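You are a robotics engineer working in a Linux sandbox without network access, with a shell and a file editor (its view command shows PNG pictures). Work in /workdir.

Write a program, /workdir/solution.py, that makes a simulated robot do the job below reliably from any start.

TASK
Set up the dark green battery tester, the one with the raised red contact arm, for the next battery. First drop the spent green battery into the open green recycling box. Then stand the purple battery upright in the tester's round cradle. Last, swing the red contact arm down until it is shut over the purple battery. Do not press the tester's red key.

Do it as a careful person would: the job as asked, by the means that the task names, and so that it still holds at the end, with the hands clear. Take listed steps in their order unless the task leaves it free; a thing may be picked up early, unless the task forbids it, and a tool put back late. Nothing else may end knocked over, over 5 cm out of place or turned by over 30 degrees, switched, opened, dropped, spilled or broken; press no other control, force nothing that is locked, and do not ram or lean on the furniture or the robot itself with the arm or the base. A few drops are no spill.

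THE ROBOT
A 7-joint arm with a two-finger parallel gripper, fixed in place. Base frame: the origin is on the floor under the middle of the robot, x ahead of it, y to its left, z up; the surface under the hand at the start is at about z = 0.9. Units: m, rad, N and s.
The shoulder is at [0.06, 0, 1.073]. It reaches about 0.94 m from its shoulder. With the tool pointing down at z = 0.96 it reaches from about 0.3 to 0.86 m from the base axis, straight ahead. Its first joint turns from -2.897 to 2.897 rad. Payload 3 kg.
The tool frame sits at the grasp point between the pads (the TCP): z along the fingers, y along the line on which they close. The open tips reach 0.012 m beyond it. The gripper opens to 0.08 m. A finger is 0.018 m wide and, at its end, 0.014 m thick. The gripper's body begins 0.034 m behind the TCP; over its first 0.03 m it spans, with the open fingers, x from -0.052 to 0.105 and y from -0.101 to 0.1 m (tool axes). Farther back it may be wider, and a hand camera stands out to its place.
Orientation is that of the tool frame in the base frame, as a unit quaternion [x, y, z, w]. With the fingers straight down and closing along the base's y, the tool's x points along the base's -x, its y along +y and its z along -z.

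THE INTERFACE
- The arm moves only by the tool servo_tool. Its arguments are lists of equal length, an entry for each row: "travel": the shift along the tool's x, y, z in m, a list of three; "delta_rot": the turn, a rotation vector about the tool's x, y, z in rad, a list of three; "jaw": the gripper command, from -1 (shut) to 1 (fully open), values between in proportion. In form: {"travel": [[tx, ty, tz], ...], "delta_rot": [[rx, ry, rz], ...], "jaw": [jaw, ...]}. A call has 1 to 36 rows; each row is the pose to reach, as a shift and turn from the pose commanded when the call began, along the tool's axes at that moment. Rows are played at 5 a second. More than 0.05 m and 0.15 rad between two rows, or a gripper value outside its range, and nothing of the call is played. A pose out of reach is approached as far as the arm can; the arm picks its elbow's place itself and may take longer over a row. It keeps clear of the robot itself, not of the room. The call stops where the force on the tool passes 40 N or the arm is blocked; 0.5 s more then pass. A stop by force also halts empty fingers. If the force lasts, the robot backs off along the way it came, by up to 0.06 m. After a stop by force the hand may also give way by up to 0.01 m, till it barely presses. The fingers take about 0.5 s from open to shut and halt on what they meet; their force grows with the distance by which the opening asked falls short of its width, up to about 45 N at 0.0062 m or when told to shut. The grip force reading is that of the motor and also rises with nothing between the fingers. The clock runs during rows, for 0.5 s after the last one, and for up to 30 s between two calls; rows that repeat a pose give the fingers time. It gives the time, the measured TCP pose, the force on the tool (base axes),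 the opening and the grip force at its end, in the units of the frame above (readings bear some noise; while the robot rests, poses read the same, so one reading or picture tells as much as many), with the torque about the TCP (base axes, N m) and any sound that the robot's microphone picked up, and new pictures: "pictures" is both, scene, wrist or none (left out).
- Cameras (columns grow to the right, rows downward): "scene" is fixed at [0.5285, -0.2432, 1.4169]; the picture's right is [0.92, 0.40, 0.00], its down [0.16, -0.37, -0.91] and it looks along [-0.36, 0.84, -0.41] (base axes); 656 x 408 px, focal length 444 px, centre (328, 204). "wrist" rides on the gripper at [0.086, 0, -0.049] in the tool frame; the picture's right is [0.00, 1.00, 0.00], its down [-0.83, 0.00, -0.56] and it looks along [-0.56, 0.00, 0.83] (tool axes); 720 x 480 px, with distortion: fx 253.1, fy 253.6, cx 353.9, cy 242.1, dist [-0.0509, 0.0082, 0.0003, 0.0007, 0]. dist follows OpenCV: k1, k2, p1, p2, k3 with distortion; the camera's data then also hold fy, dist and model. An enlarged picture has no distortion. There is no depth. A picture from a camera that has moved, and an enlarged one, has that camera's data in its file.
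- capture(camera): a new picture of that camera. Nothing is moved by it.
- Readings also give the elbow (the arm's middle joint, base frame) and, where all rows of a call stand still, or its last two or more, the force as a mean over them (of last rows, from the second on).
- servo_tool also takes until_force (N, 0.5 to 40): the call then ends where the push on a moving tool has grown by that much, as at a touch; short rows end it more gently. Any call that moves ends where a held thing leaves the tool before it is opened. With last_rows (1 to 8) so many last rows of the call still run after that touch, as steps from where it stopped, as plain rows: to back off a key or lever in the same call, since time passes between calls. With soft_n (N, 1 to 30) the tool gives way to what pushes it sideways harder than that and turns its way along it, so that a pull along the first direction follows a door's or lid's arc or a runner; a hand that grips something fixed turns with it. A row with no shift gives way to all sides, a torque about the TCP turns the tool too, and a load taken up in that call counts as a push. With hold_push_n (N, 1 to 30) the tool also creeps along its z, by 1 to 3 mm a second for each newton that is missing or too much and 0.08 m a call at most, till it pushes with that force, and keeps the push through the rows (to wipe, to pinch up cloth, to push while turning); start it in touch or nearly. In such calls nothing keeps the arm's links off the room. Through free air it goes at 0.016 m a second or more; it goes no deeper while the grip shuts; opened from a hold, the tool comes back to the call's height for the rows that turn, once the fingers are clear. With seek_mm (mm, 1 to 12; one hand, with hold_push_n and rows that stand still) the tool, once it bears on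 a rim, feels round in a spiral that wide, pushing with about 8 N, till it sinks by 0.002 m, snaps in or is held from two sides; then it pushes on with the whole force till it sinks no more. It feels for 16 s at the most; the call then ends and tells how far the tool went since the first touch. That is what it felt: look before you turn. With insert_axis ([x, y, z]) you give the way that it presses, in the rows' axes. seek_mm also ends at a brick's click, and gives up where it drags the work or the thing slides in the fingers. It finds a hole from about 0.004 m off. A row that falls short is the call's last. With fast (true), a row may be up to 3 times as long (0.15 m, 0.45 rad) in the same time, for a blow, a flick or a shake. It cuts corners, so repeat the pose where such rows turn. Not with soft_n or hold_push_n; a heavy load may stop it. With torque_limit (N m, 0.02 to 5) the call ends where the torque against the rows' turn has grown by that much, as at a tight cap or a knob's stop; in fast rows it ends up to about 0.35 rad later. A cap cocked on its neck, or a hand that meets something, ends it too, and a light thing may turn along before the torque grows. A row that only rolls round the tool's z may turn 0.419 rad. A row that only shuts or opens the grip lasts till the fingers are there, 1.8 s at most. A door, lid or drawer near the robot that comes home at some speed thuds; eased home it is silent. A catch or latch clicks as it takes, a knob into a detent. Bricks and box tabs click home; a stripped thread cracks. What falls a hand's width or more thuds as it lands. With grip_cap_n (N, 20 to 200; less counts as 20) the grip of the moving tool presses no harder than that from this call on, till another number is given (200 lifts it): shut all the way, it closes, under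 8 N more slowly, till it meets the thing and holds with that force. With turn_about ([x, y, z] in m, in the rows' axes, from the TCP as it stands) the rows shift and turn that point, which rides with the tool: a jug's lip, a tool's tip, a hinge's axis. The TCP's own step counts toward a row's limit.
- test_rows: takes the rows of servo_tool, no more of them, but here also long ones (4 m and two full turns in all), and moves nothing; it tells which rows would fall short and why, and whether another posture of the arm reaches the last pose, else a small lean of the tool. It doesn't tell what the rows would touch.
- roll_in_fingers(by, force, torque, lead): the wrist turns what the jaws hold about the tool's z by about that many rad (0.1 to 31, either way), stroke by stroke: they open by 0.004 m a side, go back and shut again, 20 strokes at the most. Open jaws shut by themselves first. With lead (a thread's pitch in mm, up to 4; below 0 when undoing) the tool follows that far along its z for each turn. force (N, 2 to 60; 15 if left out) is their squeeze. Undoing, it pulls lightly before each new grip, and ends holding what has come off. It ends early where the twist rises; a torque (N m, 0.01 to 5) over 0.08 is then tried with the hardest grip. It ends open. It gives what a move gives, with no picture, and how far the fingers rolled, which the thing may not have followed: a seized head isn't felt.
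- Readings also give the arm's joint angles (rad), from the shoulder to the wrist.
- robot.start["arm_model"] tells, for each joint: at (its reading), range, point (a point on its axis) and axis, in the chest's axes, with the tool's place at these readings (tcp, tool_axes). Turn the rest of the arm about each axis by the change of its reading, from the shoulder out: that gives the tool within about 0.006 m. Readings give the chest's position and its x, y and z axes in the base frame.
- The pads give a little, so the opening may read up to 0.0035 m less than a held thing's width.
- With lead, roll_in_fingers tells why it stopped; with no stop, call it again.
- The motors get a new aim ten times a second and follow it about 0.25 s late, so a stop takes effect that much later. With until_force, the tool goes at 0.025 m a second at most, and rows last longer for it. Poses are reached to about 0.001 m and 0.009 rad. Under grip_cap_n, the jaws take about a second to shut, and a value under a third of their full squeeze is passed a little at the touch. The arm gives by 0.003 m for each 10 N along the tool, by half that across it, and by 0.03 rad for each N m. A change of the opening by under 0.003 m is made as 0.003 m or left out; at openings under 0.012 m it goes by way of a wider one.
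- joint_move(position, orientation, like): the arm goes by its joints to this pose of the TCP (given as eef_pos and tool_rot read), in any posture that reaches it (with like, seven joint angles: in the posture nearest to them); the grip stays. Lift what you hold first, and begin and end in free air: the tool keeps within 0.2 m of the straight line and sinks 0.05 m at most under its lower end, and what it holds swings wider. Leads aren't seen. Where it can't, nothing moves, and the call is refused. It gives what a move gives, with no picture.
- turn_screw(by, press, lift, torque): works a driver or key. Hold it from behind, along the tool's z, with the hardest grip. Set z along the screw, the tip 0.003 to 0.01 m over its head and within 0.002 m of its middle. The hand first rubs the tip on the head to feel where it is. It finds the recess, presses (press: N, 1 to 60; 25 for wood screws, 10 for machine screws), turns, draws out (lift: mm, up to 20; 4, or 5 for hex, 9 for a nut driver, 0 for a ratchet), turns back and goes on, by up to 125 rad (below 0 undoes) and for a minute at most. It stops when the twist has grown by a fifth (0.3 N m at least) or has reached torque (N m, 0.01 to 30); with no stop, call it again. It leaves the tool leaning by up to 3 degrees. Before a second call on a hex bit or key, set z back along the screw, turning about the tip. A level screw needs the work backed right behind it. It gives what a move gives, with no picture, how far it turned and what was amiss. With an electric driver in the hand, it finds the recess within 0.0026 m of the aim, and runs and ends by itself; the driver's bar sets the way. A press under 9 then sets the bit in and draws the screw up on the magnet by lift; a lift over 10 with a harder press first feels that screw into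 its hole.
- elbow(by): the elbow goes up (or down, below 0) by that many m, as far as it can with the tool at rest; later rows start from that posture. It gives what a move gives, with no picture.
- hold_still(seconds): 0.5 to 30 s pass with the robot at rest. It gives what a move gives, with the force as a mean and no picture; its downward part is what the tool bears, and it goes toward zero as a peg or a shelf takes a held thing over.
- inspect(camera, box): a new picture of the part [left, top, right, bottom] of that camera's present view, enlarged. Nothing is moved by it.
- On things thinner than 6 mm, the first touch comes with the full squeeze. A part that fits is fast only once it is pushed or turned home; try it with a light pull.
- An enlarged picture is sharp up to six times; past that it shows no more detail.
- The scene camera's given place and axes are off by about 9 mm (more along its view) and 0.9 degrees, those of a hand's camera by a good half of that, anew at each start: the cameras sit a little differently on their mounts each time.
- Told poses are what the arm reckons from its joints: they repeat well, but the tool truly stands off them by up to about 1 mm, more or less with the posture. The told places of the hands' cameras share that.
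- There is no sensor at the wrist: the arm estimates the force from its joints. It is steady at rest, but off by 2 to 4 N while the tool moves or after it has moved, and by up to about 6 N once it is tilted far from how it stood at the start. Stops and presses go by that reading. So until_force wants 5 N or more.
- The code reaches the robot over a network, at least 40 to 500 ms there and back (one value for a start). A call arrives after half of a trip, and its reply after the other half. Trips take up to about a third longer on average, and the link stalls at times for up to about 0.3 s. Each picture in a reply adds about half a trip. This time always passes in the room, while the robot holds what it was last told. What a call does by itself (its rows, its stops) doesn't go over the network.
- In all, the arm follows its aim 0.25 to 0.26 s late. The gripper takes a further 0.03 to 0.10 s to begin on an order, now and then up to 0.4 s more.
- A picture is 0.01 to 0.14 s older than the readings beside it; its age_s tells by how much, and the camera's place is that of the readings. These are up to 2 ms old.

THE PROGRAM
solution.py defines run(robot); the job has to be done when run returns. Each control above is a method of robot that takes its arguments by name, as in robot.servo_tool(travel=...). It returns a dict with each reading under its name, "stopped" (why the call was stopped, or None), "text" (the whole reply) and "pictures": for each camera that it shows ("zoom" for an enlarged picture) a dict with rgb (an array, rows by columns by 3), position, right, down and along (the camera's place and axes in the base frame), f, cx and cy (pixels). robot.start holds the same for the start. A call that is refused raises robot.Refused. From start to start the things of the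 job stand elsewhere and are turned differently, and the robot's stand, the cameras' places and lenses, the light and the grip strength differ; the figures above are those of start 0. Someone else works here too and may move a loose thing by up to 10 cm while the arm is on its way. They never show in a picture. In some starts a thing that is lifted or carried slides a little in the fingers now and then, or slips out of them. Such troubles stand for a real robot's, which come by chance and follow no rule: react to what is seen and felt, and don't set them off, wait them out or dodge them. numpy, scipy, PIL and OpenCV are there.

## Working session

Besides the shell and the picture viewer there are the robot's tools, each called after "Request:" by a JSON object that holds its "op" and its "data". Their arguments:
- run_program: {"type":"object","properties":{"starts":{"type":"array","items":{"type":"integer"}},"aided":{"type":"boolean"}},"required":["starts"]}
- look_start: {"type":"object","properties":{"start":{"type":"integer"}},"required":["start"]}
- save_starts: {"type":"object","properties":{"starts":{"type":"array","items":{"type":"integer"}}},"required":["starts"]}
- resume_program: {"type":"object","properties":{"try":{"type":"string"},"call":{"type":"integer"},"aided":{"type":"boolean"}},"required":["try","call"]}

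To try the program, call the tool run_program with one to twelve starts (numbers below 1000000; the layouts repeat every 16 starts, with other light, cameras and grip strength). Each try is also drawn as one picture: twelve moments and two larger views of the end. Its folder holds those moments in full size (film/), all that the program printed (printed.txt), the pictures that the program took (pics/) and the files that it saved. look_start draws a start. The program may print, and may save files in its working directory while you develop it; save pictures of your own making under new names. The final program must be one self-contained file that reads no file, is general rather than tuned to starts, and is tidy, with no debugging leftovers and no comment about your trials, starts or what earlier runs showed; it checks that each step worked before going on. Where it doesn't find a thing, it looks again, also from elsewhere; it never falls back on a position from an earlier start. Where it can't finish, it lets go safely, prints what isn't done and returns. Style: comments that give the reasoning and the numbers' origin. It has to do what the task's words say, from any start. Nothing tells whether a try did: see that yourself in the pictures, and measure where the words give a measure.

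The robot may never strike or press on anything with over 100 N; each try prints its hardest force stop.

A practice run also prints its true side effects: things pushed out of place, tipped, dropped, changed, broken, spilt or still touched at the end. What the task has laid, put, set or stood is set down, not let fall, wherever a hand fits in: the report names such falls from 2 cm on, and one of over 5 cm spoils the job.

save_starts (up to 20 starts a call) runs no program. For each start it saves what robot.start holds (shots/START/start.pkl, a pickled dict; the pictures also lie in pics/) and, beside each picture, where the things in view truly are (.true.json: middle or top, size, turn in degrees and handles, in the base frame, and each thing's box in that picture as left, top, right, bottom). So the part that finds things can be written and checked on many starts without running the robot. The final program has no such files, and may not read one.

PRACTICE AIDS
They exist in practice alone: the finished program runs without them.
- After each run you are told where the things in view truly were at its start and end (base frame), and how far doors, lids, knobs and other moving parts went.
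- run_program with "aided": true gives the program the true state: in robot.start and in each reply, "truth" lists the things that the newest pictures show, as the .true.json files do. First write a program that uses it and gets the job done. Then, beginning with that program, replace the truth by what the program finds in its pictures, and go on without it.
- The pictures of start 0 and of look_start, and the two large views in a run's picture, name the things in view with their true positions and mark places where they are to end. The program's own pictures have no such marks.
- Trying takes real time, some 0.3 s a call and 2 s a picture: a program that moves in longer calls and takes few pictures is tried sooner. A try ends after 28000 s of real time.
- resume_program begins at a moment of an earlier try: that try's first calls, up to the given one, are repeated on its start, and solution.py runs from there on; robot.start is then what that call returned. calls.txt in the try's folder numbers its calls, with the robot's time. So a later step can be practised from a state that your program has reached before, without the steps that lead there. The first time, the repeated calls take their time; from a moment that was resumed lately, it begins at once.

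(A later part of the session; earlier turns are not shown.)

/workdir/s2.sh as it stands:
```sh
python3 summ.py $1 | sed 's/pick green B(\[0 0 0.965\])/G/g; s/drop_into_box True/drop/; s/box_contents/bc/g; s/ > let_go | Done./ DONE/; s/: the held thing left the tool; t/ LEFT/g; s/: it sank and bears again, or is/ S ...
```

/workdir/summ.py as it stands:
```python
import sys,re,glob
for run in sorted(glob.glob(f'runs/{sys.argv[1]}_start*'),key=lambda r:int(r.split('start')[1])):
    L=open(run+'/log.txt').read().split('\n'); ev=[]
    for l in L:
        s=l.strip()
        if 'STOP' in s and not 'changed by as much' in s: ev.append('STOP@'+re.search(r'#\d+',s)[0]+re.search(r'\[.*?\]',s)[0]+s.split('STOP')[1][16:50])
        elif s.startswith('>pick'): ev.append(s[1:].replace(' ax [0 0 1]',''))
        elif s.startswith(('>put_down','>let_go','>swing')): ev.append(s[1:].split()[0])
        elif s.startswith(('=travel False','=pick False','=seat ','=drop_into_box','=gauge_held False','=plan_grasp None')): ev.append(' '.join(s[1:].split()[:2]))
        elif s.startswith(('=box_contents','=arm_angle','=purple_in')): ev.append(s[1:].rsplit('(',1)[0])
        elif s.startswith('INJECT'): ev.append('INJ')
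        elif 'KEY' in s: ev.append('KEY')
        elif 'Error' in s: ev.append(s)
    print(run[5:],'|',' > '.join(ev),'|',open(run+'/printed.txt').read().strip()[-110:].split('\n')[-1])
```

Request:
{"op": "run_program", "data": {"starts": [17,842,42,3,4,5,6,7,8,9,11,12], "aided": true}}

```text
start 17: the program ran to its end; ended at 300 s after 183 calls; force stops 0; side effects: none; picture: runs/049_start17/film.png
truly, at the start (base frame, m): battery middle [0.267, 0.536, 0.965], turned -135.0 degrees; battery recycling box middle [0.486, 0.536, 0.965], turned -45.0 degrees; battery middle [0.228, 0.312, 0.93], turned -177.0 degrees; battery cradle top [0.267, 0.536, 0.935], turned -45.0 degrees; battery tester contact arm middle [0.307, 0.576, 1.052], turned to 105.0 degrees (shut 0.0, open 105.0); soap press lever middle [0.042, 0.65, 1.217], turned to -0.0 degrees (shut 0.0, open 55.0); soap bar middle [0.044, 0.419, 0.913], turned -45.0 degrees; soap bar middle [-0.033, 0.497, 0.913], turned -45.0 degrees; soap press ram middle [0.069, 0.677, 1.051], slid to 0.0 (shut 0.0, open 0.037)
truly, at the end (base frame, m): battery recycling box middle [0.485, 0.535, 0.965], turned -45.0 degrees; battery middle [0.268, 0.537, 0.965], turned 94.0 degrees; battery cradle top [0.267, 0.536, 0.935], turned -45.0 degrees; battery tester contact arm middle [0.262, 0.531, 1.005], turned to 1.4 degrees (shut 0.0, open 105.0); battery test key middle [0.304, 0.46, 0.942], slid to -0.0 (shut 0.0, open 0.003); light bulb middle [0.38, 0.282, 0.956], turned -135.0 degrees; soap press lever middle [0.042, 0.65, 1.217], turned to -0.0 degrees (shut 0.0, open 55.0); soap bar middle [0.044, 0.419, 0.913], turned -45.0 degrees; light bulb middle [0.437, 0.225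, 0.956], turned -135.0 degrees; soap press ram middle [0.069, 0.677, 1.051], slid to 0.0 (shut 0.0, open 0.037); soap press punch middle [0.069, 0.677, 1.001], slid to -0.0 (shut 0.0, open 0.01); soap bar middle [-0.033, 0.497, 0.913], turned -45.0 degrees; light bulb middle [0.494, 0.168, 0.956], turned -135.0 degrees; bulb test key middle [0.55, 0.274, 0.957], slid to -0.0 (shut 0.0, open 0.003)
truly, parts that move: battery tester contact arm turns from 0 (shut) to 105 (open) degrees: 105 at the start, 1.3 to 105 on the way, 1.4 at the end; soap press lever turns from 0 (shut) to 55 (open) degrees: -0 at the start, -0 to -0 on the way, -0 at the end; soap press ram slides from 0 (shut) to 37 (open) mm: 0 at the start, 0 to 0 on the way, 0 at the end; battery test key slides from 0 (shut) to 3 (open) mm: -0 at the start, -0 to -0 on the way, -0 at the end; bulb test key slides from 0 (shut) to 3 (open) mm: -0 at the start, -0 to -0 on the way, -0 at the end; soap press punch slides from 0 (shut) to 10 (open) mm: -0 at the start, -0 to -0 on the way, -0 at the end
Done.

start 842: the program ran to its end; ended at 140 s after 87 calls; force stops 0; side effects: none; picture: runs/049_start842/film.png
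truly, at the start (base frame, m): battery middle [0.16, 0.618, 0.965], turned -90.0 degrees; battery recycling box middle [0.157, 0.77, 0.965], turned -2.0 degrees; battery middle [0.418, 0.326, 0.93], turned 58.0 degrees; battery cradle top [0.16, 0.618, 0.935], turned 0.0 degrees; battery tester contact arm middle [0.16, 0.674, 1.052], turned to 105.0 degrees (shut 0.0, open 105.0); soap press lever middle [-0.08, 0.54, 1.217], turned to -0.0 degrees (shut 0.0, open 55.0); soap press ram middle [-0.08, 0.578, 1.051], slid to 0.0 (shut 0.0, open 0.037); soap press punch middle [-0.08, 0.578, 1.001], slid to -0.0 (shut 0.0, open 0.01); engraver head middle [-0.35, 0.639, 1.067], slid to 0.1 (shut -0.05, open 0.105); duster middle [-0.117, 0.809, 1.309], its own corners [[-0.225, 0.802, 1.238], [-0.016, 0.799, 1.242], [-0.016, 0.817, 1.24], [-0.223, 0.82, 1.242]], 13% lying open; engraver quill middle [-0.35, 0.578, 1.014], slid to -0.0 (shut 0.0, open 0.006); engraver start key middle [-0.34, 0.518, 0.977], slid to -0.0 (shut 0.0, open 0.003); engraver guard middle [-0.45, 0.605, 1.071], turned to -0.0 degrees (shut 0.0, open 95.0); soap cube middle [-0.357, 0.717, 1.533], turned -3.0 degrees; duster middle [-0.378, 0.809, 1.309], its own corners [[-0.484, 0.801, 1.233], [-0.28, 0.799, 1.247], [-0.279, 0.818, 1.237], [-0.485, 0.812, 1.249]], 13% lying open; soap bar middle [-0.033, 0.378, 0.913], turned 0.0 degrees
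truly, at the end (base frame, m): battery recycling box middle [0.157, 0.767, 0.965], turned -2.0 degrees; battery middle [0.16, 0.619, 0.965], turned 58.0 degrees; battery cradle top [0.16, 0.618, 0.935], turned 0.0 degrees; battery tester contact arm middle [0.16, 0.611, 1.005], turned to 1.4 degrees (shut 0.0, open 105.0); battery test key middle [0.24, 0.59, 0.942], slid to -0.0 (shut 0.0, open 0.003); light bulb middle [0.42, 0.518, 0.956], turned -90.0 degrees; soap press lever middle [-0.08, 0.54, 1.217], turned to -0.0 degrees (shut 0.0, open 55.0); soap bar middle [0.077, 0.378, 0.913], turned 0.0 degrees; light bulb middle [0.5, 0.518, 0.956], turned -90.0 degrees; soap press ram middle [-0.08, 0.578, 1.051], slid to 0.0 (shut 0.0, open 0.037); soap press punch middle [-0.08, 0.578, 1.001], slid to -0.0 (shut 0.0, open 0.01); soap bar middle [-0.033, 0.378, 0.913], turned 0.0 degrees; light bulb middle [0.58, 0.518, 0.956], turned -90.0 degrees; bulb test key middle [0.545, 0.633, 0.957], slid to -0.0 (shut 0.0, open 0.003)
truly, parts that move: battery tester contact arm turns from 0 (shut) to 105 (open) degrees: 105 at the start, 1.3 to 105 on the way, 1.4 at the end; soap press lever turns from 0 (shut) to 55 (open) degrees: -0 at the start, -0 to -0 on the way, -0 at the end; soap press ram slides from 0 (shut) to 37 (open) mm: 0 at the start, 0 to 0 on the way, 0 at the end; soap press punch slides from 0 (shut) to 10 (open) mm: -0 at the start, -0 to -0 on the way, -0 at the end; engraver head slides from -50 (shut) to 105 (open) mm: 100 at the start, 100 to 100 on the way, 100 at the end; engraver quill slides from 0 (shut) to 6 (open) mm: -0 at the start, -0 to -0 on the way, -0 at the end; engraver start key slides from 0 (shut) to 3 (open) mm: -0 at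 the start, -0 to -0 on the way, -0 at the end; engraver guard turns from 0 (shut) to 95 (open) degrees: -0 at the start, -0 to -0 on the way, -0 at the end
Done.

start 42: the program ran to its end; ended at 50 s after 44 calls; force stops 0; side effects: none; picture: runs/049_start42/film.png
truly, at the start (base frame, m): battery middle [0.16, 0.618, 0.965], turned -90.0 degrees; battery recycling box middle [0.157, 0.77, 0.965], turned -2.0 degrees; battery middle [0.418, 0.326, 0.93], turned 58.0 degrees; battery cradle top [0.16, 0.618, 0.935], turned 0.0 degrees; battery tester contact arm middle [0.16, 0.674, 1.052], turned to 105.0 degrees (shut 0.0, open 105.0); soap press lever middle [-0.08, 0.54, 1.217], turned to -0.0 degrees (shut 0.0, open 55.0); soap press ram middle [-0.08, 0.578, 1.051], slid to 0.0 (shut 0.0, open 0.037); soap press punch middle [-0.08, 0.578, 1.001], slid to -0.0 (shut 0.0, open 0.01); duster middle [-0.117, 0.809, 1.309], its own corners [[-0.225, 0.802, 1.238], [-0.016, 0.799, 1.242], [-0.016, 0.817, 1.24], [-0.223, 0.82, 1.242]], 13% lying open; engraver head middle [-0.35, 0.639, 1.067], slid to 0.1 (shut -0.05, open 0.105); engraver start key middle [-0.34, 0.518, 0.977], slid to -0.0 (shut 0.0, open 0.003); soap bar middle [-0.033, 0.378, 0.913], turned 0.0 degrees; engraver guard middle [-0.45, 0.605, 1.071], turned to -0.0 degrees (shut 0.0, open 95.0); duster middle [-0.378, 0.809, 1.309], its own corners [[-0.484, 0.801, 1.233], [-0.28, 0.799, 1.247], [-0.279, 0.818, 1.237], [-0.485, 0.812, 1.249]], 13% lying open; soap bar middle [0.077, 0.378, 0.913], turned 0.0 degrees; door plate middle [-0.37, 0.368, 0.901], turned 0.0 degrees
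truly, at the end (base frame, m): battery middle [0.231, 0.707, 0.916], turned -90.0 degrees; battery recycling box middle [0.155, 0.777, 0.965], turned 2.0 degrees; battery middle [0.418, 0.326, 0.93], turned 58.0 degrees; battery cradle top [0.16, 0.618, 0.935], turned 0.0 degrees; battery tester contact arm middle [0.16, 0.674, 1.052], turned to 105.0 degrees (shut 0.0, open 105.0); battery test key middle [0.24, 0.59, 0.942], slid to -0.0 (shut 0.0, open 0.003); light bulb middle [0.42, 0.518, 0.956], turned -90.0 degrees; soap press lever middle [-0.08, 0.54, 1.217], turned to -0.0 degrees (shut 0.0, open 55.0); soap bar middle [0.077, 0.378, 0.913], turned 0.0 degrees; light bulb middle [0.5, 0.518, 0.956], turned -90.0 degrees; soap press ram middle [-0.08, 0.578, 1.051], slid to 0.0 (shut 0.0, open 0.037); soap press punch middle [-0.08, 0.578, 1.001], slid to -0.0 (shut 0.0, open 0.01); soap bar middle [-0.033, 0.378, 0.913], turned 0.0 degrees; light bulb middle [0.58, 0.518, 0.956], turned -90.0 degrees; bulb test key middle [0.545, 0.633, 0.957], slid to -0.0 (shut 0.0, open 0.003)
truly, parts that move: battery tester contact arm turns from 0 (shut) to 105 (open) degrees: 105 at the start, 105 to 105 on the way, 105 at the end; soap press lever turns from 0 (shut) to 55 (open) degrees: -0 at the start, -0 to -0 on the way, -0 at the end; soap press ram slides from 0 (shut) to 37 (open) mm: 0 at the start, 0 to 0 on the way, 0 at the end; soap press punch slides from 0 (shut) to 10 (open) mm: -0 at the start, -0 to -0 on the way, -0 at the end; engraver head slides from -50 (shut) to 105 (open) mm: 100 at the start, 100 to 100 on the way, 100 at the end; engraver start key slides from 0 (shut) to 3 (open) mm: -0 at the start, -0 to -0 on the way, -0 at the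 end; engraver guard turns from 0 (shut) to 95 (open) degrees: -0 at the start, -0 to -0 on the way, -0 at the end; battery test key slides from 0 (shut) to 3 (open) mm: -0 at the start, -0 to -0 on the way, -0 at the end
Stopped: the green battery can't be taken from where it is.
Not done: drop the green battery into the box; stand the purple battery in the cradle; shut the contact arm.

start 3: the program ran to its end; ended at 101 s after 82 calls; force stops 0; side effects: none; picture: runs/049_start3/film.png
truly, at the start (base frame, m): battery middle [0.303, 0.571, 0.965], turned -135.0 degrees; battery recycling box middle [0.494, 0.599, 0.965], turned -45.0 degrees; battery middle [0.11, 0.332, 0.93], turned -135.0 degrees; battery cradle top [0.303, 0.571, 0.935], turned -45.0 degrees; battery tester contact arm middle [0.342, 0.611, 1.052], turned to 105.0 degrees (shut 0.0, open 105.0); light bulb middle [0.472, 0.26, 0.956], turned -135.0 degrees; light bulb middle [0.416, 0.317, 0.956], turned -135.0 degrees; light bulb middle [0.529, 0.204, 0.956], turned -135.0 degrees; bulb test key middle [0.585, 0.31, 0.957], slid to -0.0 (shut 0.0, open 0.003); soap cube middle [0.57, 0.44, 1.533], turned -47.0 degrees; soap cube middle [0.643, 0.374, 1.533], turned -48.0 degrees; paint tin middle [0.628, 0.105, 0.956], turned -45.0 degrees; paint tin middle [0.543, 0.02, 0.956], turned -45.0 degrees; soap cube middle [0.502, 0.51, 1.533], turned -48.0 degrees; soap cube middle [0.711, 0.304, 1.533], turned -44.0 degrees; battery test key middle [0.339, 0.495, 0.942], slid to -0.0 (shut 0.0, open 0.003)
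truly, at the end (base frame, m): battery recycling box middle [0.493, 0.598, 0.965], turned -45.0 degrees; battery middle [0.303, 0.572, 0.965], turned -75.0 degrees; battery cradle top [0.303, 0.571, 0.935], turned -45.0 degrees; battery tester contact arm middle [0.298, 0.566, 1.005], turned to 1.4 degrees (shut 0.0, open 105.0); battery test key middle [0.339, 0.495, 0.942], slid to -0.0 (shut 0.0, open 0.003); light bulb middle [0.416, 0.317, 0.956], turned -135.0 degrees; soap press lever middle [0.078, 0.686, 1.217], turned to -0.0 degrees (shut 0.0, open 55.0); light bulb middle [0.472, 0.26, 0.956], turned -135.0 degrees; soap bar middle [0.052, 0.482, 0.913], turned -45.0 degrees; soap press ram middle [0.105, 0.713, 1.051], slid to 0.0 (shut 0.0, open 0.037); soap press punch middle [0.105, 0.713, 1.001], slid to -0.0 (shut 0.0, open 0.01); soap cube middle [0.502, 0.51, 1.533], turned -48.0 degrees; wax pot middle [0.398, 0.63, 1.545], turned -49.0 degrees; light bulb middle [0.529, 0.204, 0.956], turned -135.0 degrees; bulb test key middle [0.585, 0.31, 0.957], slid to -0.0 (shut 0.0, open 0.003); soap bar middle [-0.026, 0.56, 0.913], turned -45.0 degrees
truly, parts that move: battery tester contact arm turns from 0 (shut) to 105 (open) degrees: 105 at the start, 1.3 to 105 on the way, 1.4 at the end; bulb test key slides from 0 (shut) to 3 (open) mm: -0 at the start, -0 to -0 on the way, -0 at the end; battery test key slides from 0 (shut) to 3 (open) mm: -0 at the start, -0 to -0 on the way, -0 at the end; soap press lever turns from 0 (shut) to 55 (open) degrees: -0 at the start, -0 to -0 on the way, -0 at the end; soap press ram slides from 0 (shut) to 37 (open) mm: 0 at the start, 0 to 0 on the way, 0 at the end; soap press punch slides from 0 (shut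) to 10 (open) mm: -0 at the start, -0 to -0 on the way, -0 at the end
Done.

start 4: the program ran to its end; ended at 115 s after 83 calls; force stops 0; side effects: none; picture: runs/049_start4/film.png
truly, at the start (base frame, m): battery middle [0.267, 0.536, 0.965], turned -135.0 degrees; battery recycling box middle [0.492, 0.53, 0.965], turned -45.0 degrees; battery middle [0.303, 0.129, 0.93], turned -66.0 degrees; battery cradle top [0.267, 0.536, 0.935], turned -45.0 degrees; battery tester contact arm middle [0.307, 0.576, 1.052], turned to 105.0 degrees (shut 0.0, open 105.0); soap press lever middle [0.042, 0.65, 1.217], turned to -0.0 degrees (shut 0.0, open 55.0); battery test key middle [0.304, 0.46, 0.942], slid to -0.0 (shut 0.0, open 0.003); light bulb middle [0.38, 0.281, 0.956], turned -135.0 degrees; soap press ram middle [0.069, 0.677, 1.051], slid to 0.0 (shut 0.0, open 0.037); light bulb middle [0.437, 0.225, 0.956], turned -135.0 degrees
truly, at the end (base frame, m): battery recycling box middle [0.49, 0.529, 0.965], turned -45.0 degrees; battery middle [0.266, 0.536, 0.965], turned 158.0 degrees; battery cradle top [0.267, 0.536, 0.935], turned -45.0 degrees; battery tester contact arm middle [0.262, 0.531, 1.005], turned to 1.4 degrees (shut 0.0, open 105.0); battery test key middle [0.304, 0.46, 0.942], slid to -0.0 (shut 0.0, open 0.003); light bulb middle [0.38, 0.281, 0.956], turned -135.0 degrees; soap press lever middle [0.042, 0.65, 1.217], turned to -0.0 degrees (shut 0.0, open 55.0); soap bar middle [0.05, 0.414, 0.913], turned -45.0 degrees; light bulb middle [0.437, 0.225, 0.956], turned -135.0 degrees; soap press ram middle [0.069, 0.677, 1.051], slid to 0.0 (shut 0.0, open 0.037); soap press punch middle [0.069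, 0.677, 1.001], slid to -0.0 (shut 0.0, open 0.01); soap bar middle [-0.028, 0.491, 0.913], turned -45.0 degrees; light bulb middle [0.494, 0.168, 0.956], turned -135.0 degrees; bulb test key middle [0.55, 0.274, 0.957], slid to -0.0 (shut 0.0, open 0.003)
truly, parts that move: battery tester contact arm turns from 0 (shut) to 105 (open) degrees: 105 at the start, 1.3 to 105 on the way, 1.4 at the end; soap press lever turns from 0 (shut) to 55 (open) degrees: -0 at the start, -0 to -0 on the way, -0 at the end; battery test key slides from 0 (shut) to 3 (open) mm: -0 at the start, -0 to -0 on the way, -0 at the end; soap press ram slides from 0 (shut) to 37 (open) mm: 0 at the start, 0 to 0 on the way, 0 at the end; bulb test key slides from 0 (shut) to 3 (open) mm: -0 at the start, -0 to -0 on the way, -0 at the end; soap press punch slides from 0 (shut) to 10 (open) mm: -0 at the start, -0 to -0 on the way, -0 at the end
Done.

start 5: the program ran to its end; ended at 95 s after 78 calls; force stops 0; side effects: none; picture: runs/049_start5/film.png
truly, at the start (base frame, m): battery middle [0.618, 0.14, 0.965], turned -180.0 degrees; battery recycling box middle [0.764, 0.029, 0.965], turned 70.0 degrees; battery middle [0.373, -0.18, 0.93], turned 34.0 degrees; battery cradle top [0.618, 0.14, 0.935], turned -90.0 degrees; battery tester contact arm middle [0.674, 0.14, 1.052], turned to 105.0 degrees (shut 0.0, open 105.0); soap press lever middle [0.54, 0.38, 1.217], turned to -0.0 degrees (shut 0.0, open 55.0); soap press ram middle [0.578, 0.38, 1.051], slid to 0.0 (shut 0.0, open 0.037); soap bar middle [0.378, 0.272, 0.913], turned -90.0 degrees; soap press punch middle [0.578, 0.38, 1.001], slid to -0.0 (shut 0.0, open 0.01)
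truly, at the end (base frame, m): battery recycling box middle [0.762, 0.029, 0.965], turned 70.0 degrees; battery middle [0.619, 0.14, 0.965], turned -12.0 degrees; battery cradle top [0.618, 0.14, 0.935], turned -90.0 degrees; battery tester contact arm middle [0.611, 0.14, 1.005], turned to 1.4 degrees (shut 0.0, open 105.0); battery test key middle [0.59, 0.06, 0.942], slid to -0.0 (shut 0.0, open 0.003); light bulb middle [0.518, -0.12, 0.956], turned 180.0 degrees; soap press lever middle [0.54, 0.38, 1.217], turned to -0.0 degrees (shut 0.0, open 55.0); light bulb middle [0.518, -0.2, 0.956], turned 180.0 degrees; soap press ram middle [0.578, 0.38, 1.051], slid to 0.0 (shut 0.0, open 0.037); soap bar middle [0.378, 0.272, 0.913], turned -90.0 degrees; soap press punch middle [0.578, 0.38, 1.001], slid to -0.0 (shut 0.0, open 0.01); light bulb middle [0.518, -0.28, 0.956], turned 180.0 degrees; bulb test key middle [0.633, -0.245, 0.957], slid to -0.0 (shut 0.0, open 0.003)
truly, parts that move: battery tester contact arm turns from 0 (shut) to 105 (open) degrees: 105 at the start, 1.3 to 105 on the way, 1.4 at the end; soap press lever turns from 0 (shut) to 55 (open) degrees: -0 at the start, -0 to -0 on the way, -0 at the end; soap press ram slides from 0 (shut) to 37 (open) mm: 0 at the start, 0 to 0 on the way, 0 at the end; soap press punch slides from 0 (shut) to 10 (open) mm: -0 at the start, -0 to -0 on the way, -0 at the end; battery test key slides from 0 (shut) to 3 (open) mm: -0 at the start, -0 to -0 on the way, -0 at the end; bulb test key slides from 0 (shut) to 3 (open) mm: -0 at the start, -0 to -0 on the way, -0 at the end
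Done.

start 6: the program ran to its end; ended at 101 s after 78 calls; force stops 0; side effects: none; picture: runs/049_start6/film.png
truly, at the start (base frame, m): battery middle [0.267, 0.536, 0.965], turned -135.0 degrees; battery recycling box middle [0.44, 0.57, 0.965], turned -129.0 degrees; battery middle [0.311, 0.303, 0.93], turned -145.0 degrees; battery cradle top [0.267, 0.536, 0.935], turned -45.0 degrees; battery tester contact arm middle [0.307, 0.576, 1.052], turned to 105.0 degrees (shut 0.0, open 105.0); light bulb middle [0.38, 0.281, 0.956], turned -135.0 degrees; light bulb middle [0.437, 0.225, 0.956], turned -135.0 degrees; light bulb middle [0.494, 0.168, 0.956], turned -135.0 degrees; battery test key middle [0.304, 0.46, 0.942], slid to -0.0 (shut 0.0, open 0.003); bulb test key middle [0.55, 0.274, 0.957], slid to -0.0 (shut 0.0, open 0.003)
truly, at the end (base frame, m): battery recycling box middle [0.439, 0.568, 0.965], turned -130.0 degrees; battery middle [0.267, 0.536, 0.965], turned -85.0 degrees; battery cradle top [0.267, 0.536, 0.935], turned -45.0 degrees; battery tester contact arm middle [0.262, 0.531, 1.005], turned to 1.4 degrees (shut 0.0, open 105.0); battery test key middle [0.304, 0.46, 0.942], slid to -0.0 (shut 0.0, open 0.003); light bulb middle [0.38, 0.281, 0.956], turned -135.0 degrees; soap press lever middle [0.042, 0.65, 1.217], turned to -0.0 degrees (shut 0.0, open 55.0); light bulb middle [0.437, 0.225, 0.956], turned -135.0 degrees; soap press ram middle [0.069, 0.677, 1.051], slid to 0.0 (shut 0.0, open 0.037); soap bar middle [-0.012, 0.476, 0.913], turned -45.0 degrees; soap press punch middle [0.069, 0.677, 1.001], slid to -0.0 (shut 0.0, open 0.01); light bulb middle [0.494, 0.168, 0.956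], turned -135.0 degrees; bulb test key middle [0.55, 0.274, 0.957], slid to -0.0 (shut 0.0, open 0.003)
truly, parts that move: battery tester contact arm turns from 0 (shut) to 105 (open) degrees: 105 at the start, 1.3 to 105 on the way, 1.4 at the end; battery test key slides from 0 (shut) to 3 (open) mm: -0 at the start, -0 to -0 on the way, -0 at the end; bulb test key slides from 0 (shut) to 3 (open) mm: -0 at the start, -0 to -0 on the way, -0 at the end; soap press lever turns from 0 (shut) to 55 (open) degrees: -0 at the start, -0 to -0 on the way, -0 at the end; soap press ram slides from 0 (shut) to 37 (open) mm: 0 at the start, 0 to 0 on the way, 0 at the end; soap press punch slides from 0 (shut) to 10 (open) mm: -0 at the start, -0 to -0 on the way, -0 at the end
Done.

start 7: the program ran to its end; ended at 118 s after 119 calls; force stops 0; side effects: none; picture: runs/049_start7/film.png
truly, at the start (base frame, m): battery middle [0.267, 0.536, 0.965], turned -135.0 degrees; battery recycling box middle [0.486, 0.517, 0.965], turned 105.0 degrees; battery middle [0.217, 0.286, 0.93], turned 131.0 degrees; battery cradle top [0.267, 0.536, 0.935], turned -45.0 degrees; battery tester contact arm middle [0.307, 0.576, 1.052], turned to 105.0 degrees (shut 0.0, open 105.0); soap press lever middle [0.042, 0.65, 1.217], turned to -0.0 degrees (shut 0.0, open 55.0); soap press ram middle [0.069, 0.677, 1.051], slid to 0.0 (shut 0.0, open 0.037); soap press punch middle [0.069, 0.677, 1.001], slid to -0.0 (shut 0.0, open 0.01); soap bar middle [0.011, 0.453, 0.913], turned -45.0 degrees; soap bar middle [-0.067, 0.531, 0.913], turned -45.0 degrees
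truly, at the end (base frame, m): battery recycling box middle [0.484, 0.514, 0.965], turned 105.0 degrees; battery middle [0.267, 0.535, 0.965], turned -106.0 degrees; battery cradle top [0.267, 0.536, 0.935], turned -45.0 degrees; battery tester contact arm middle [0.262, 0.531, 1.005], turned to 1.4 degrees (shut 0.0, open 105.0); battery test key middle [0.304, 0.46, 0.942], slid to -0.0 (shut 0.0, open 0.003); light bulb middle [0.38, 0.281, 0.956], turned -135.0 degrees; soap press lever middle [0.042, 0.65, 1.217], turned to -0.0 degrees (shut 0.0, open 55.0); light bulb middle [0.437, 0.225, 0.956], turned -135.0 degrees; soap press ram middle [0.069, 0.677, 1.051], slid to 0.0 (shut 0.0, open 0.037); soap bar middle [0.011, 0.453, 0.913], turned -45.0 degrees; soap press punch middle [0.069, 0.677, 1.001], slid to -0.0 (shut 0.0, open 0.01); light bulb middle [0.494, 0.168, 0.956], turned -135.0 degrees; bulb test key middle [0.55, 0.274, 0.957], slid to -0.0 (shut 0.0, open 0.003); soap bar middle [-0.067, 0.531, 0.913], turned -45.0 degrees
truly, parts that move: battery tester contact arm turns from 0 (shut) to 105 (open) degrees: 105 at the start, 1.2 to 105 on the way, 1.4 at the end; soap press lever turns from 0 (shut) to 55 (open) degrees: -0 at the start, -0 to -0 on the way, -0 at the end; soap press ram slides from 0 (shut) to 37 (open) mm: 0 at the start, 0 to 0 on the way, 0 at the end; soap press punch slides from 0 (shut) to 10 (open) mm: -0 at the start, -0 to -0 on the way, -0 at the end; battery test key slides from 0 (shut) to 3 (open) mm: -0 at the start, -0 to -0 on the way, -0 at the end; bulb test key slides from 0 (shut) to 3 (open) mm: -0 at the start, -0 to -0 on the way, -0 at the end
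Done.

start 8: the program ran to its end; ended at 129 s after 83 calls; force stops 0; side effects: none; picture: runs/049_start8/film.png
truly, at the start (base frame, m): battery middle [0.267, 0.536, 0.965], turned -135.0 degrees; battery recycling box middle [0.355, 0.658, 0.965], turned 142.0 degrees; battery middle [0.271, 0.278, 0.93], turned -39.0 degrees; battery cradle top [0.267, 0.536, 0.935], turned -45.0 degrees; battery tester contact arm middle [0.307, 0.576, 1.052], turned to 105.0 degrees (shut 0.0, open 105.0); light bulb middle [0.38, 0.281, 0.956], turned -135.0 degrees; light bulb middle [0.437, 0.225, 0.956], turned -135.0 degrees; light bulb middle [0.494, 0.168, 0.956], turned -135.0 degrees; battery test key middle [0.304, 0.46, 0.942], slid to -0.0 (shut 0.0, open 0.003); bulb test key middle [0.55, 0.274, 0.957], slid to -0.0 (shut 0.0, open 0.003)
truly, at the end (base frame, m): battery recycling box middle [0.35, 0.656, 0.965], turned 142.0 degrees; battery middle [0.268, 0.536, 0.965], turned 51.0 degrees; battery cradle top [0.267, 0.536, 0.935], turned -45.0 degrees; battery tester contact arm middle [0.262, 0.531, 1.005], turned to 1.4 degrees (shut 0.0, open 105.0); battery test key middle [0.304, 0.46, 0.942], slid to -0.0 (shut 0.0, open 0.003); light bulb middle [0.38, 0.281, 0.956], turned -135.0 degrees; soap press lever middle [0.042, 0.65, 1.217], turned to -0.0 degrees (shut 0.0, open 55.0); light bulb middle [0.437, 0.225, 0.956], turned -135.0 degrees; soap press ram middle [0.069, 0.677, 1.051], slid to 0.0 (shut 0.0, open 0.037); soap press punch middle [0.069, 0.677, 1.001], slid to -0.0 (shut 0.0, open 0.01); light bulb middle [0.494, 0.168, 0.956], turned -135.0 degrees; bulb test key middle [0.55, 0.274, 0.957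], slid to -0.0 (shut 0.0, open 0.003); soap bar middle [-0.062, 0.525, 0.913], turned -45.0 degrees
truly, parts that move: battery tester contact arm turns from 0 (shut) to 105 (open) degrees: 105 at the start, 1.4 to 105 on the way, 1.4 at the end; battery test key slides from 0 (shut) to 3 (open) mm: -0 at the start, -0 to -0 on the way, -0 at the end; bulb test key slides from 0 (shut) to 3 (open) mm: -0 at the start, -0 to -0 on the way, -0 at the end; soap press lever turns from 0 (shut) to 55 (open) degrees: -0 at the start, -0 to -0 on the way, -0 at the end; soap press ram slides from 0 (shut) to 37 (open) mm: 0 at the start, 0 to 0 on the way, 0 at the end; soap press punch slides from 0 (shut) to 10 (open) mm: -0 at the start, -0 to -0 on the way, -0 at the end
Done.

start 9: the program ran to its end; ended at 122 s after 89 calls; force stops 0; side effects: none; picture: runs/049_start9/film.png
truly, at the start (base frame, m): battery middle [0.303, 0.501, 0.965], turned -135.0 degrees; battery recycling box middle [0.501, 0.511, 0.965], turned -146.0 degrees; battery middle [0.361, 0.026, 0.93], turned -26.0 degrees; battery cradle top [0.303, 0.501, 0.935], turned -45.0 degrees; battery tester contact arm middle [0.342, 0.54, 1.052], turned to 105.0 degrees (shut 0.0, open 105.0); light bulb middle [0.416, 0.246, 0.956], turned -135.0 degrees; light bulb middle [0.472, 0.19, 0.956], turned -135.0 degrees; light bulb middle [0.529, 0.133, 0.956], turned -135.0 degrees; bulb test key middle [0.585, 0.239, 0.957], slid to -0.0 (shut 0.0, open 0.003); battery test key middle [0.339, 0.424, 0.942], slid to -0.0 (shut 0.0, open 0.003)
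truly, at the end (base frame, m): battery recycling box middle [0.499, 0.509, 0.965], turned -146.0 degrees; battery middle [0.302, 0.502, 0.965], turned -80.0 degrees; battery cradle top [0.303, 0.501, 0.935], turned -45.0 degrees; battery tester contact arm middle [0.298, 0.496, 1.005], turned to 1.4 degrees (shut 0.0, open 105.0); battery test key middle [0.339, 0.424, 0.942], slid to -0.0 (shut 0.0, open 0.003); light bulb middle [0.416, 0.246, 0.956], turned -135.0 degrees; soap press lever middle [0.078, 0.615, 1.217], turned to -0.0 degrees (shut 0.0, open 55.0); soap bar middle [0.093, 0.371, 0.913], turned -45.0 degrees; light bulb middle [0.472, 0.19, 0.956], turned -135.0 degrees; soap press ram middle [0.105, 0.642, 1.051], slid to 0.0 (shut 0.0, open 0.037); soap press punch middle [0.105, 0.642, 1.001], slid to -0.0 (shut 0.0, open 0.01); soap bar middle [0.015, 0.449, 0.913], turned -45.0 degrees; light bulb middle [0.529, 0.133, 0.956], turned -135.0 degrees; bulb test key middle [0.585, 0.239, 0.957], slid to -0.0 (shut 0.0, open 0.003)
truly, parts that move: battery tester contact arm turns from 0 (shut) to 105 (open) degrees: 105 at the start, 1.3 to 105 on the way, 1.4 at the end; bulb test key slides from 0 (shut) to 3 (open) mm: -0 at the start, -0 to -0 on the way, -0 at the end; battery test key slides from 0 (shut) to 3 (open) mm: -0 at the start, -0 to -0 on the way, -0 at the end; soap press lever turns from 0 (shut) to 55 (open) degrees: -0 at the start, -0 to -0 on the way, -0 at the end; soap press ram slides from 0 (shut) to 37 (open) mm: 0 at the start, 0 to 0 on the way, 0 at the end; soap press punch slides from 0 (shut) to 10 (open) mm: -0 at the start, -0 to -0 on the way, -0 at the end
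Done.

start 11: the program ran to its end; ended at 93 s after 78 calls; force stops 0; side effects: none; picture: runs/049_start11/film.png
truly, at the start (base frame, m): battery middle [0.303, 0.501, 0.965], turned -135.0 degrees; battery recycling box middle [0.488, 0.536, 0.965], turned -37.0 degrees; battery middle [0.286, 0.317, 0.93], turned 131.0 degrees; battery cradle top [0.303, 0.501, 0.935], turned -45.0 degrees; battery tester contact arm middle [0.342, 0.54, 1.052], turned to 105.0 degrees (shut 0.0, open 105.0); soap press lever middle [0.078, 0.615, 1.217], turned to -0.0 degrees (shut 0.0, open 55.0); wax pot middle [0.316, 0.638, 1.545], turned -46.0 degrees; wax pot middle [0.398, 0.559, 1.545], turned -49.0 degrees; soap cube middle [0.502, 0.44, 1.533], turned -48.0 degrees; soap press ram middle [0.105, 0.642, 1.051], slid to 0.0 (shut 0.0, open 0.037); duster middle [0.242, 0.831, 1.309], its own corners [[0.16, 0.903, 1.238], [0.306, 0.753, 1.242], [0.319, 0.766, 1.24], [0.175, 0.915, 1.242]], 13% lying open; soap press punch middle [0.105, 0.642, 1.001], slid to -0.0 (shut 0.0, open 0.01); soap cube middle [0.571, 0.37, 1.533], turned -47.0 degrees; battery test key middle [0.339, 0.424, 0.942], slid to -0.0 (shut 0.0, open 0.003)
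truly, at the end (base frame, m): battery recycling box middle [0.486, 0.535, 0.965], turned -37.0 degrees; battery middle [0.304, 0.501, 0.965], turned -169.0 degrees; battery cradle top [0.303, 0.501, 0.935], turned -45.0 degrees; battery tester contact arm middle [0.298, 0.496, 1.005], turned to 1.4 degrees (shut 0.0, open 105.0); battery test key middle [0.339, 0.424, 0.942], slid to -0.0 (shut 0.0, open 0.003); light bulb middle [0.416, 0.246, 0.956], turned -135.0 degrees; soap press lever middle [0.078, 0.615, 1.217], turned to -0.0 degrees (shut 0.0, open 55.0); light bulb middle [0.472, 0.19, 0.956], turned -135.0 degrees; soap bar middle [0.054, 0.409, 0.913], turned -45.0 degrees; soap press ram middle [0.105, 0.642, 1.051], slid to 0.0 (shut 0.0, open 0.037); soap press punch middle [0.105, 0.642, 1.001], slid to -0.0 (shut 0.0, open 0.01); soap cube middle [0.502, 0.44, 1.533], turned -48.0 degrees; wax pot middle [0.398, 0.559, 1.545], turned -49.0 degrees; light bulb middle [0.529, 0.133, 0.956], turned -135.0 degrees; bulb test key middle [0.585, 0.239, 0.957], slid to -0.0 (shut 0.0, open 0.003); soap bar middle [-0.023, 0.487, 0.913], turned -45.0 degrees
truly, parts that move: battery tester contact arm turns from 0 (shut) to 105 (open) degrees: 105 at the start, 1.3 to 105 on the way, 1.4 at the end; soap press lever turns from 0 (shut) to 55 (open) degrees: -0 at the start, -0 to -0 on the way, -0 at the end; soap press ram slides from 0 (shut) to 37 (open) mm: 0 at the start, 0 to 0 on the way, 0 at the end; soap press punch slides from 0 (shut) to 10 (open) mm: -0 at the start, -0 to -0 on the way, -0 at the end; battery test key slides from 0 (shut) to 3 (open) mm: -0 at the start, -0 to -0 on the way, -0 at the end; bulb test key slides from 0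 (shut) to 3 (open) mm: -0 at the start, -0 to -0 on the way, -0 at the end
Done.

start 12: the program ran to its end; ended at 104 s after 77 calls; force stops 0; side effects: none; picture: runs/049_start12/film.png
truly, at the start (base frame, m): battery middle [0.303, 0.571, 0.965], turned -135.0 degrees; battery recycling box middle [0.521, 0.557, 0.965], turned 35.0 degrees; battery middle [0.286, 0.439, 0.93], turned -29.0 degrees; battery cradle top [0.303, 0.571, 0.935], turned -45.0 degrees; battery tester contact arm middle [0.342, 0.611, 1.052], turned to 105.0 degrees (shut 0.0, open 105.0); soap press lever middle [0.078, 0.686, 1.217], turned to -0.0 degrees (shut 0.0, open 55.0); soap bar middle [0.021, 0.513, 0.913], turned -45.0 degrees; soap press ram middle [0.105, 0.713, 1.051], slid to 0.0 (shut 0.0, open 0.037); soap bar middle [-0.057, 0.591, 0.913], turned -45.0 degrees; soap press punch middle [0.105, 0.713, 1.001], slid to -0.0 (shut 0.0, open 0.01)
truly, at the end (base frame, m): battery recycling box middle [0.519, 0.555, 0.965], turned 35.0 degrees; battery middle [0.303, 0.573, 0.965], turned -30.0 degrees; battery cradle top [0.303, 0.571, 0.935], turned -45.0 degrees; battery tester contact arm middle [0.298, 0.566, 1.005], turned to 1.4 degrees (shut 0.0, open 105.0); battery test key middle [0.339, 0.495, 0.942], slid to -0.0 (shut 0.0, open 0.003); light bulb middle [0.416, 0.317, 0.956], turned -135.0 degrees; soap press lever middle [0.078, 0.686, 1.217], turned to -0.0 degrees (shut 0.0, open 55.0); light bulb middle [0.472, 0.26, 0.956], turned -135.0 degrees; soap press ram middle [0.105, 0.713, 1.051], slid to 0.0 (shut 0.0, open 0.037); soap bar middle [0.021, 0.513, 0.913], turned -45.0 degrees; soap press punch middle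 [0.105, 0.713, 1.001], slid to -0.0 (shut 0.0, open 0.01); light bulb middle [0.529, 0.204, 0.956], turned -135.0 degrees; bulb test key middle [0.585, 0.31, 0.957], slid to -0.0 (shut 0.0, open 0.003)
truly, parts that move: battery tester contact arm turns from 0 (shut) to 105 (open) degrees: 105 at the start, 1.3 to 105 on the way, 1.4 at the end; soap press lever turns from 0 (shut) to 55 (open) degrees: -0 at the start, -0 to -0 on the way, -0 at the end; soap press ram slides from 0 (shut) to 37 (open) mm: 0 at the start, 0 to 0 on the way, 0 at the end; soap press punch slides from 0 (shut) to 10 (open) mm: -0 at the start, -0 to -0 on the way, -0 at the end; battery test key slides from 0 (shut) to 3 (open) mm: -0 at the start, -0 to -0 on the way, -0 at the end; bulb test key slides from 0 (shut) to 3 (open) mm: -0 at the start, -0 to -0 on the way, -0 at the end
Done.
```

```bash
cd /workdir && ./s2.sh 049 900; cut -c1-210 runs/049_start42/log.txt | tail -60
```

```text
049_start3 | G > drop > bc 0.001  > travel False > P([-0.3063 -0.0342 0.93]) > seat True  DONE
049_start4 | G > drop > bc 0.0002  > P([-0.252 -0.3124 0.93]) > seat True  DONE
049_start5 | G > drop > bc 0.0003  > P([-0.2426 -0.3202 0.93]) > seat True  DONE
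049_start6 | G > drop > bc 0.0005  > P([-0.1336 -0.1956 0.93]) > seat True  DONE
049_start7 | G > drop > bc 0.0006  > P([-0.2094 -0.1415 0.93]) > pick False > let_go > P([-0.2622 -0.191 0.93]) > STOP@#100[-0.0012 -0.0009 0.9753 0.0027 0.3932]1 SEEK  > seat True  DONE
049_start8 | G > drop > bc 0.0002  > P([-0.178 -0.1849 0.93]) > seat True  DONE
049_start9 | G > drop > bc 0.0001  > P([-0.2739 -0.3802 0.93]) > seat True  DONE
049_start11 | G > drop > bc 0.0002  > P([-0.141 -0.1177 0.93]) > seat True  DONE
049_start12 | G > drop > bc 0.0003  > P([-0.1035 -0.0826 0.93]) > seat True  DONE
049_start17 | G > drop > bc 0.0001  > P([-0.1853 -0.1303 0.93]) > STOP@#54[-0.1166 -0.0024 0.9698 -0.0242 0.4014]12: the held thing left the tool;  > P([-0.0975 0.0096 0.9165] ax [0.955 -0.297 0]) > seat False > let_go > put_down > STOP@#89[-0.2001 -0.0804 0.9393 -0.002 -0.0063]4 LEFT > travel False > P([-0.142 -0.0809 0.9165] ax [0.617 0.787 0]) > seat False > let_go > put_down > P([-0.2011 -0.0803 0.9165] ax [1 0.03 0]) > seat False > let_go > put_down > P([-0.2011 -0.0796 0.93]) > P([-0.118 0.0011 0.93]) > seat True  DONE
049_start42 | G > STOP@#33[-0.0092 0.0165 1.083 -0.2284 0.3031]4 LEFT > G([0.088 -0.0704 0.9165] ax [0.031 -1 0]) > pick False > let_go > G([0.0881 -0.0704 0.9165] ax [0.03 -1 0]) > pick False > let_go > G([0.0881 -0.07 0.9165] ax [0.045 -0.999 0]) > pick False > let_go > G([0.088 -0.0707 0.9165] ax [0.007 -1 0]) > pick False > let_go > G([0.0875 -0.0703 0.9165] ax [0.024 -1 0]) > pick False > let_go > G([0.0869 -0.069 0.9165] ax [0.075 -0.997 0]) > let_go | Not done: drop the green battery into the box; stand the purple battery in the cradle; shut the contact arm.
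049_start842 | G > drop > bc 0.0003  > P([-0.2847 -0.2602 0.93]) > seat True  DONE
      =spot_box ([0.1632 0.0056 1.616], 0.8554) (0.1s)
      =seated_score 0 (0.0s)
      =spot_battery (B([0.0881 -0.07 0.9165] ax [0.045 -0.999 0]), 0.5868) (0.1s)
    =sight B([0.0881 -0.07 0.9165] ax [0.045 -0.999 0]) (0.3s)
  =find B([0.0881 -0.07 0.9165] ax [0.045 -0.999 0]) (0.3s)
  >pick green B([0.0881 -0.07 0.9165] ax [0.045 -0.999 0])
    >grip green B([0.0881 -0.07 0.9165] ax [0.045 -0.999 0])
      >plan_grasp green B([0.0881 -0.07 0.9165] ax [0.045 -0.999 0])
      =plan_grasp (None, None) (0.5s)
    =grip False (0.5s)
  =pick False (0.5s)
  >let_go
  >find green
    >sight green
      #40 PIC 11 wrist ery[0.089 -0.0701 0.916] t90; box[0.1587 0.0061 0.965] t0; ery[-0.2916 -0.2581 0.93] t0; cr[-0.0002 0.0006]; arm 105.0
      =spot_box ([0.1634 0.006 1.615], 0.8587) (0.3s)
      =seated_score 0 (0.0s)
      =spot_battery (B([0.088 -0.0707 0.9165] ax [0.007 -1 0]), 0.5579) (0.1s)
    =sight B([0.088 -0.0707 0.9165] ax [0.007 -1 0]) (0.4s)
  =find B([0.088 -0.0707 0.9165] ax [0.007 -1 0]) (0.4s)
  >pick green B([0.088 -0.0707 0.9165] ax [0.007 -1 0])
    >grip green B([0.088 -0.0707 0.9165] ax [0.007 -1 0])
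      >plan_grasp green B([0.088 -0.0707 0.9165] ax [0.007 -1 0])
      =plan_grasp (None, None) (0.4s)
    =grip False (0.4s)
  =pick False (0.4s)
  >let_go
  >find green
    >sight green
      #41 PIC 12 wrist ery[0.089 -0.0701 0.916] t90; box[0.1587 0.0061 0.965] t0; ery[-0.2916 -0.2581 0.93] t0; cr[-0.0002 0.0006]; arm 105.0
      =spot_box ([0.1643 0.0052 1.608], 0.854) (0.2s)
      =seated_score 0 (0.0s)
      =spot_battery (B([0.0875 -0.0703 0.9165] ax [0.024 -1 0]), 0.5811) (0.1s)
    =sight B([0.0875 -0.0703 0.9165] ax [0.024 -1 0]) (0.3s)
  =find B([0.0875 -0.0703 0.9165] ax [0.024 -1 0]) (0.3s)
  >pick green B([0.0875 -0.0703 0.9165] ax [0.024 -1 0])
    >grip green B([0.0875 -0.0703 0.9165] ax [0.024 -1 0])
      >plan_grasp green B([0.0875 -0.0703 0.9165] ax [0.024 -1 0])
      =plan_grasp (None, None) (0.5s)
    =grip False (0.5s)
  =pick False (0.5s)
  >let_go
  >find green
    >sight green
      #42 PIC 13 wrist ery[0.089 -0.0701 0.916] t90; box[0.1587 0.0061 0.965] t0; ery[-0.2916 -0.2581 0.93] t0; cr[-0.0002 0.0006]; arm 105.0
      =spot_box ([0.1653 0.0044 1.587], 0.8671) (0.3s)
      =seated_score 0 (0.0s)
      =spot_battery (B([0.0869 -0.069 0.9165] ax [0.075 -0.997 0]), 0.589) (0.1s)
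    =sight B([0.0869 -0.069 0.9165] ax [0.075 -0.997 0]) (0.4s)
  =find B([0.0869 -0.069 0.9165] ax [0.075 -0.997 0]) (0.4s)
  >pick green B([0.0869 -0.069 0.9165] ax [0.075 -0.997 0])
    >grip green B([0.0869 -0.069 0.9165] ax [0.075 -0.997 0])
      >plan_grasp green B([0.0869 -0.069 0.9165] ax [0.075 -0.997 0])
      =plan_grasp (None, None) (0.5s)
    =grip False (0.5s)
>withdraw
  >let_go
  >travel [-0.15 -0.08 1.22 0 0]
    #44 servo r5 t 50 [-0.1503 -0.0798 1.22 -0.0002 0.0028] F [-0.4 0.6 -1.4] w 0.0535 g 0.1 q [1.2 -0.2 0 1.9 0 1.4 -0.4]  
  =travel True (0.7s)
```

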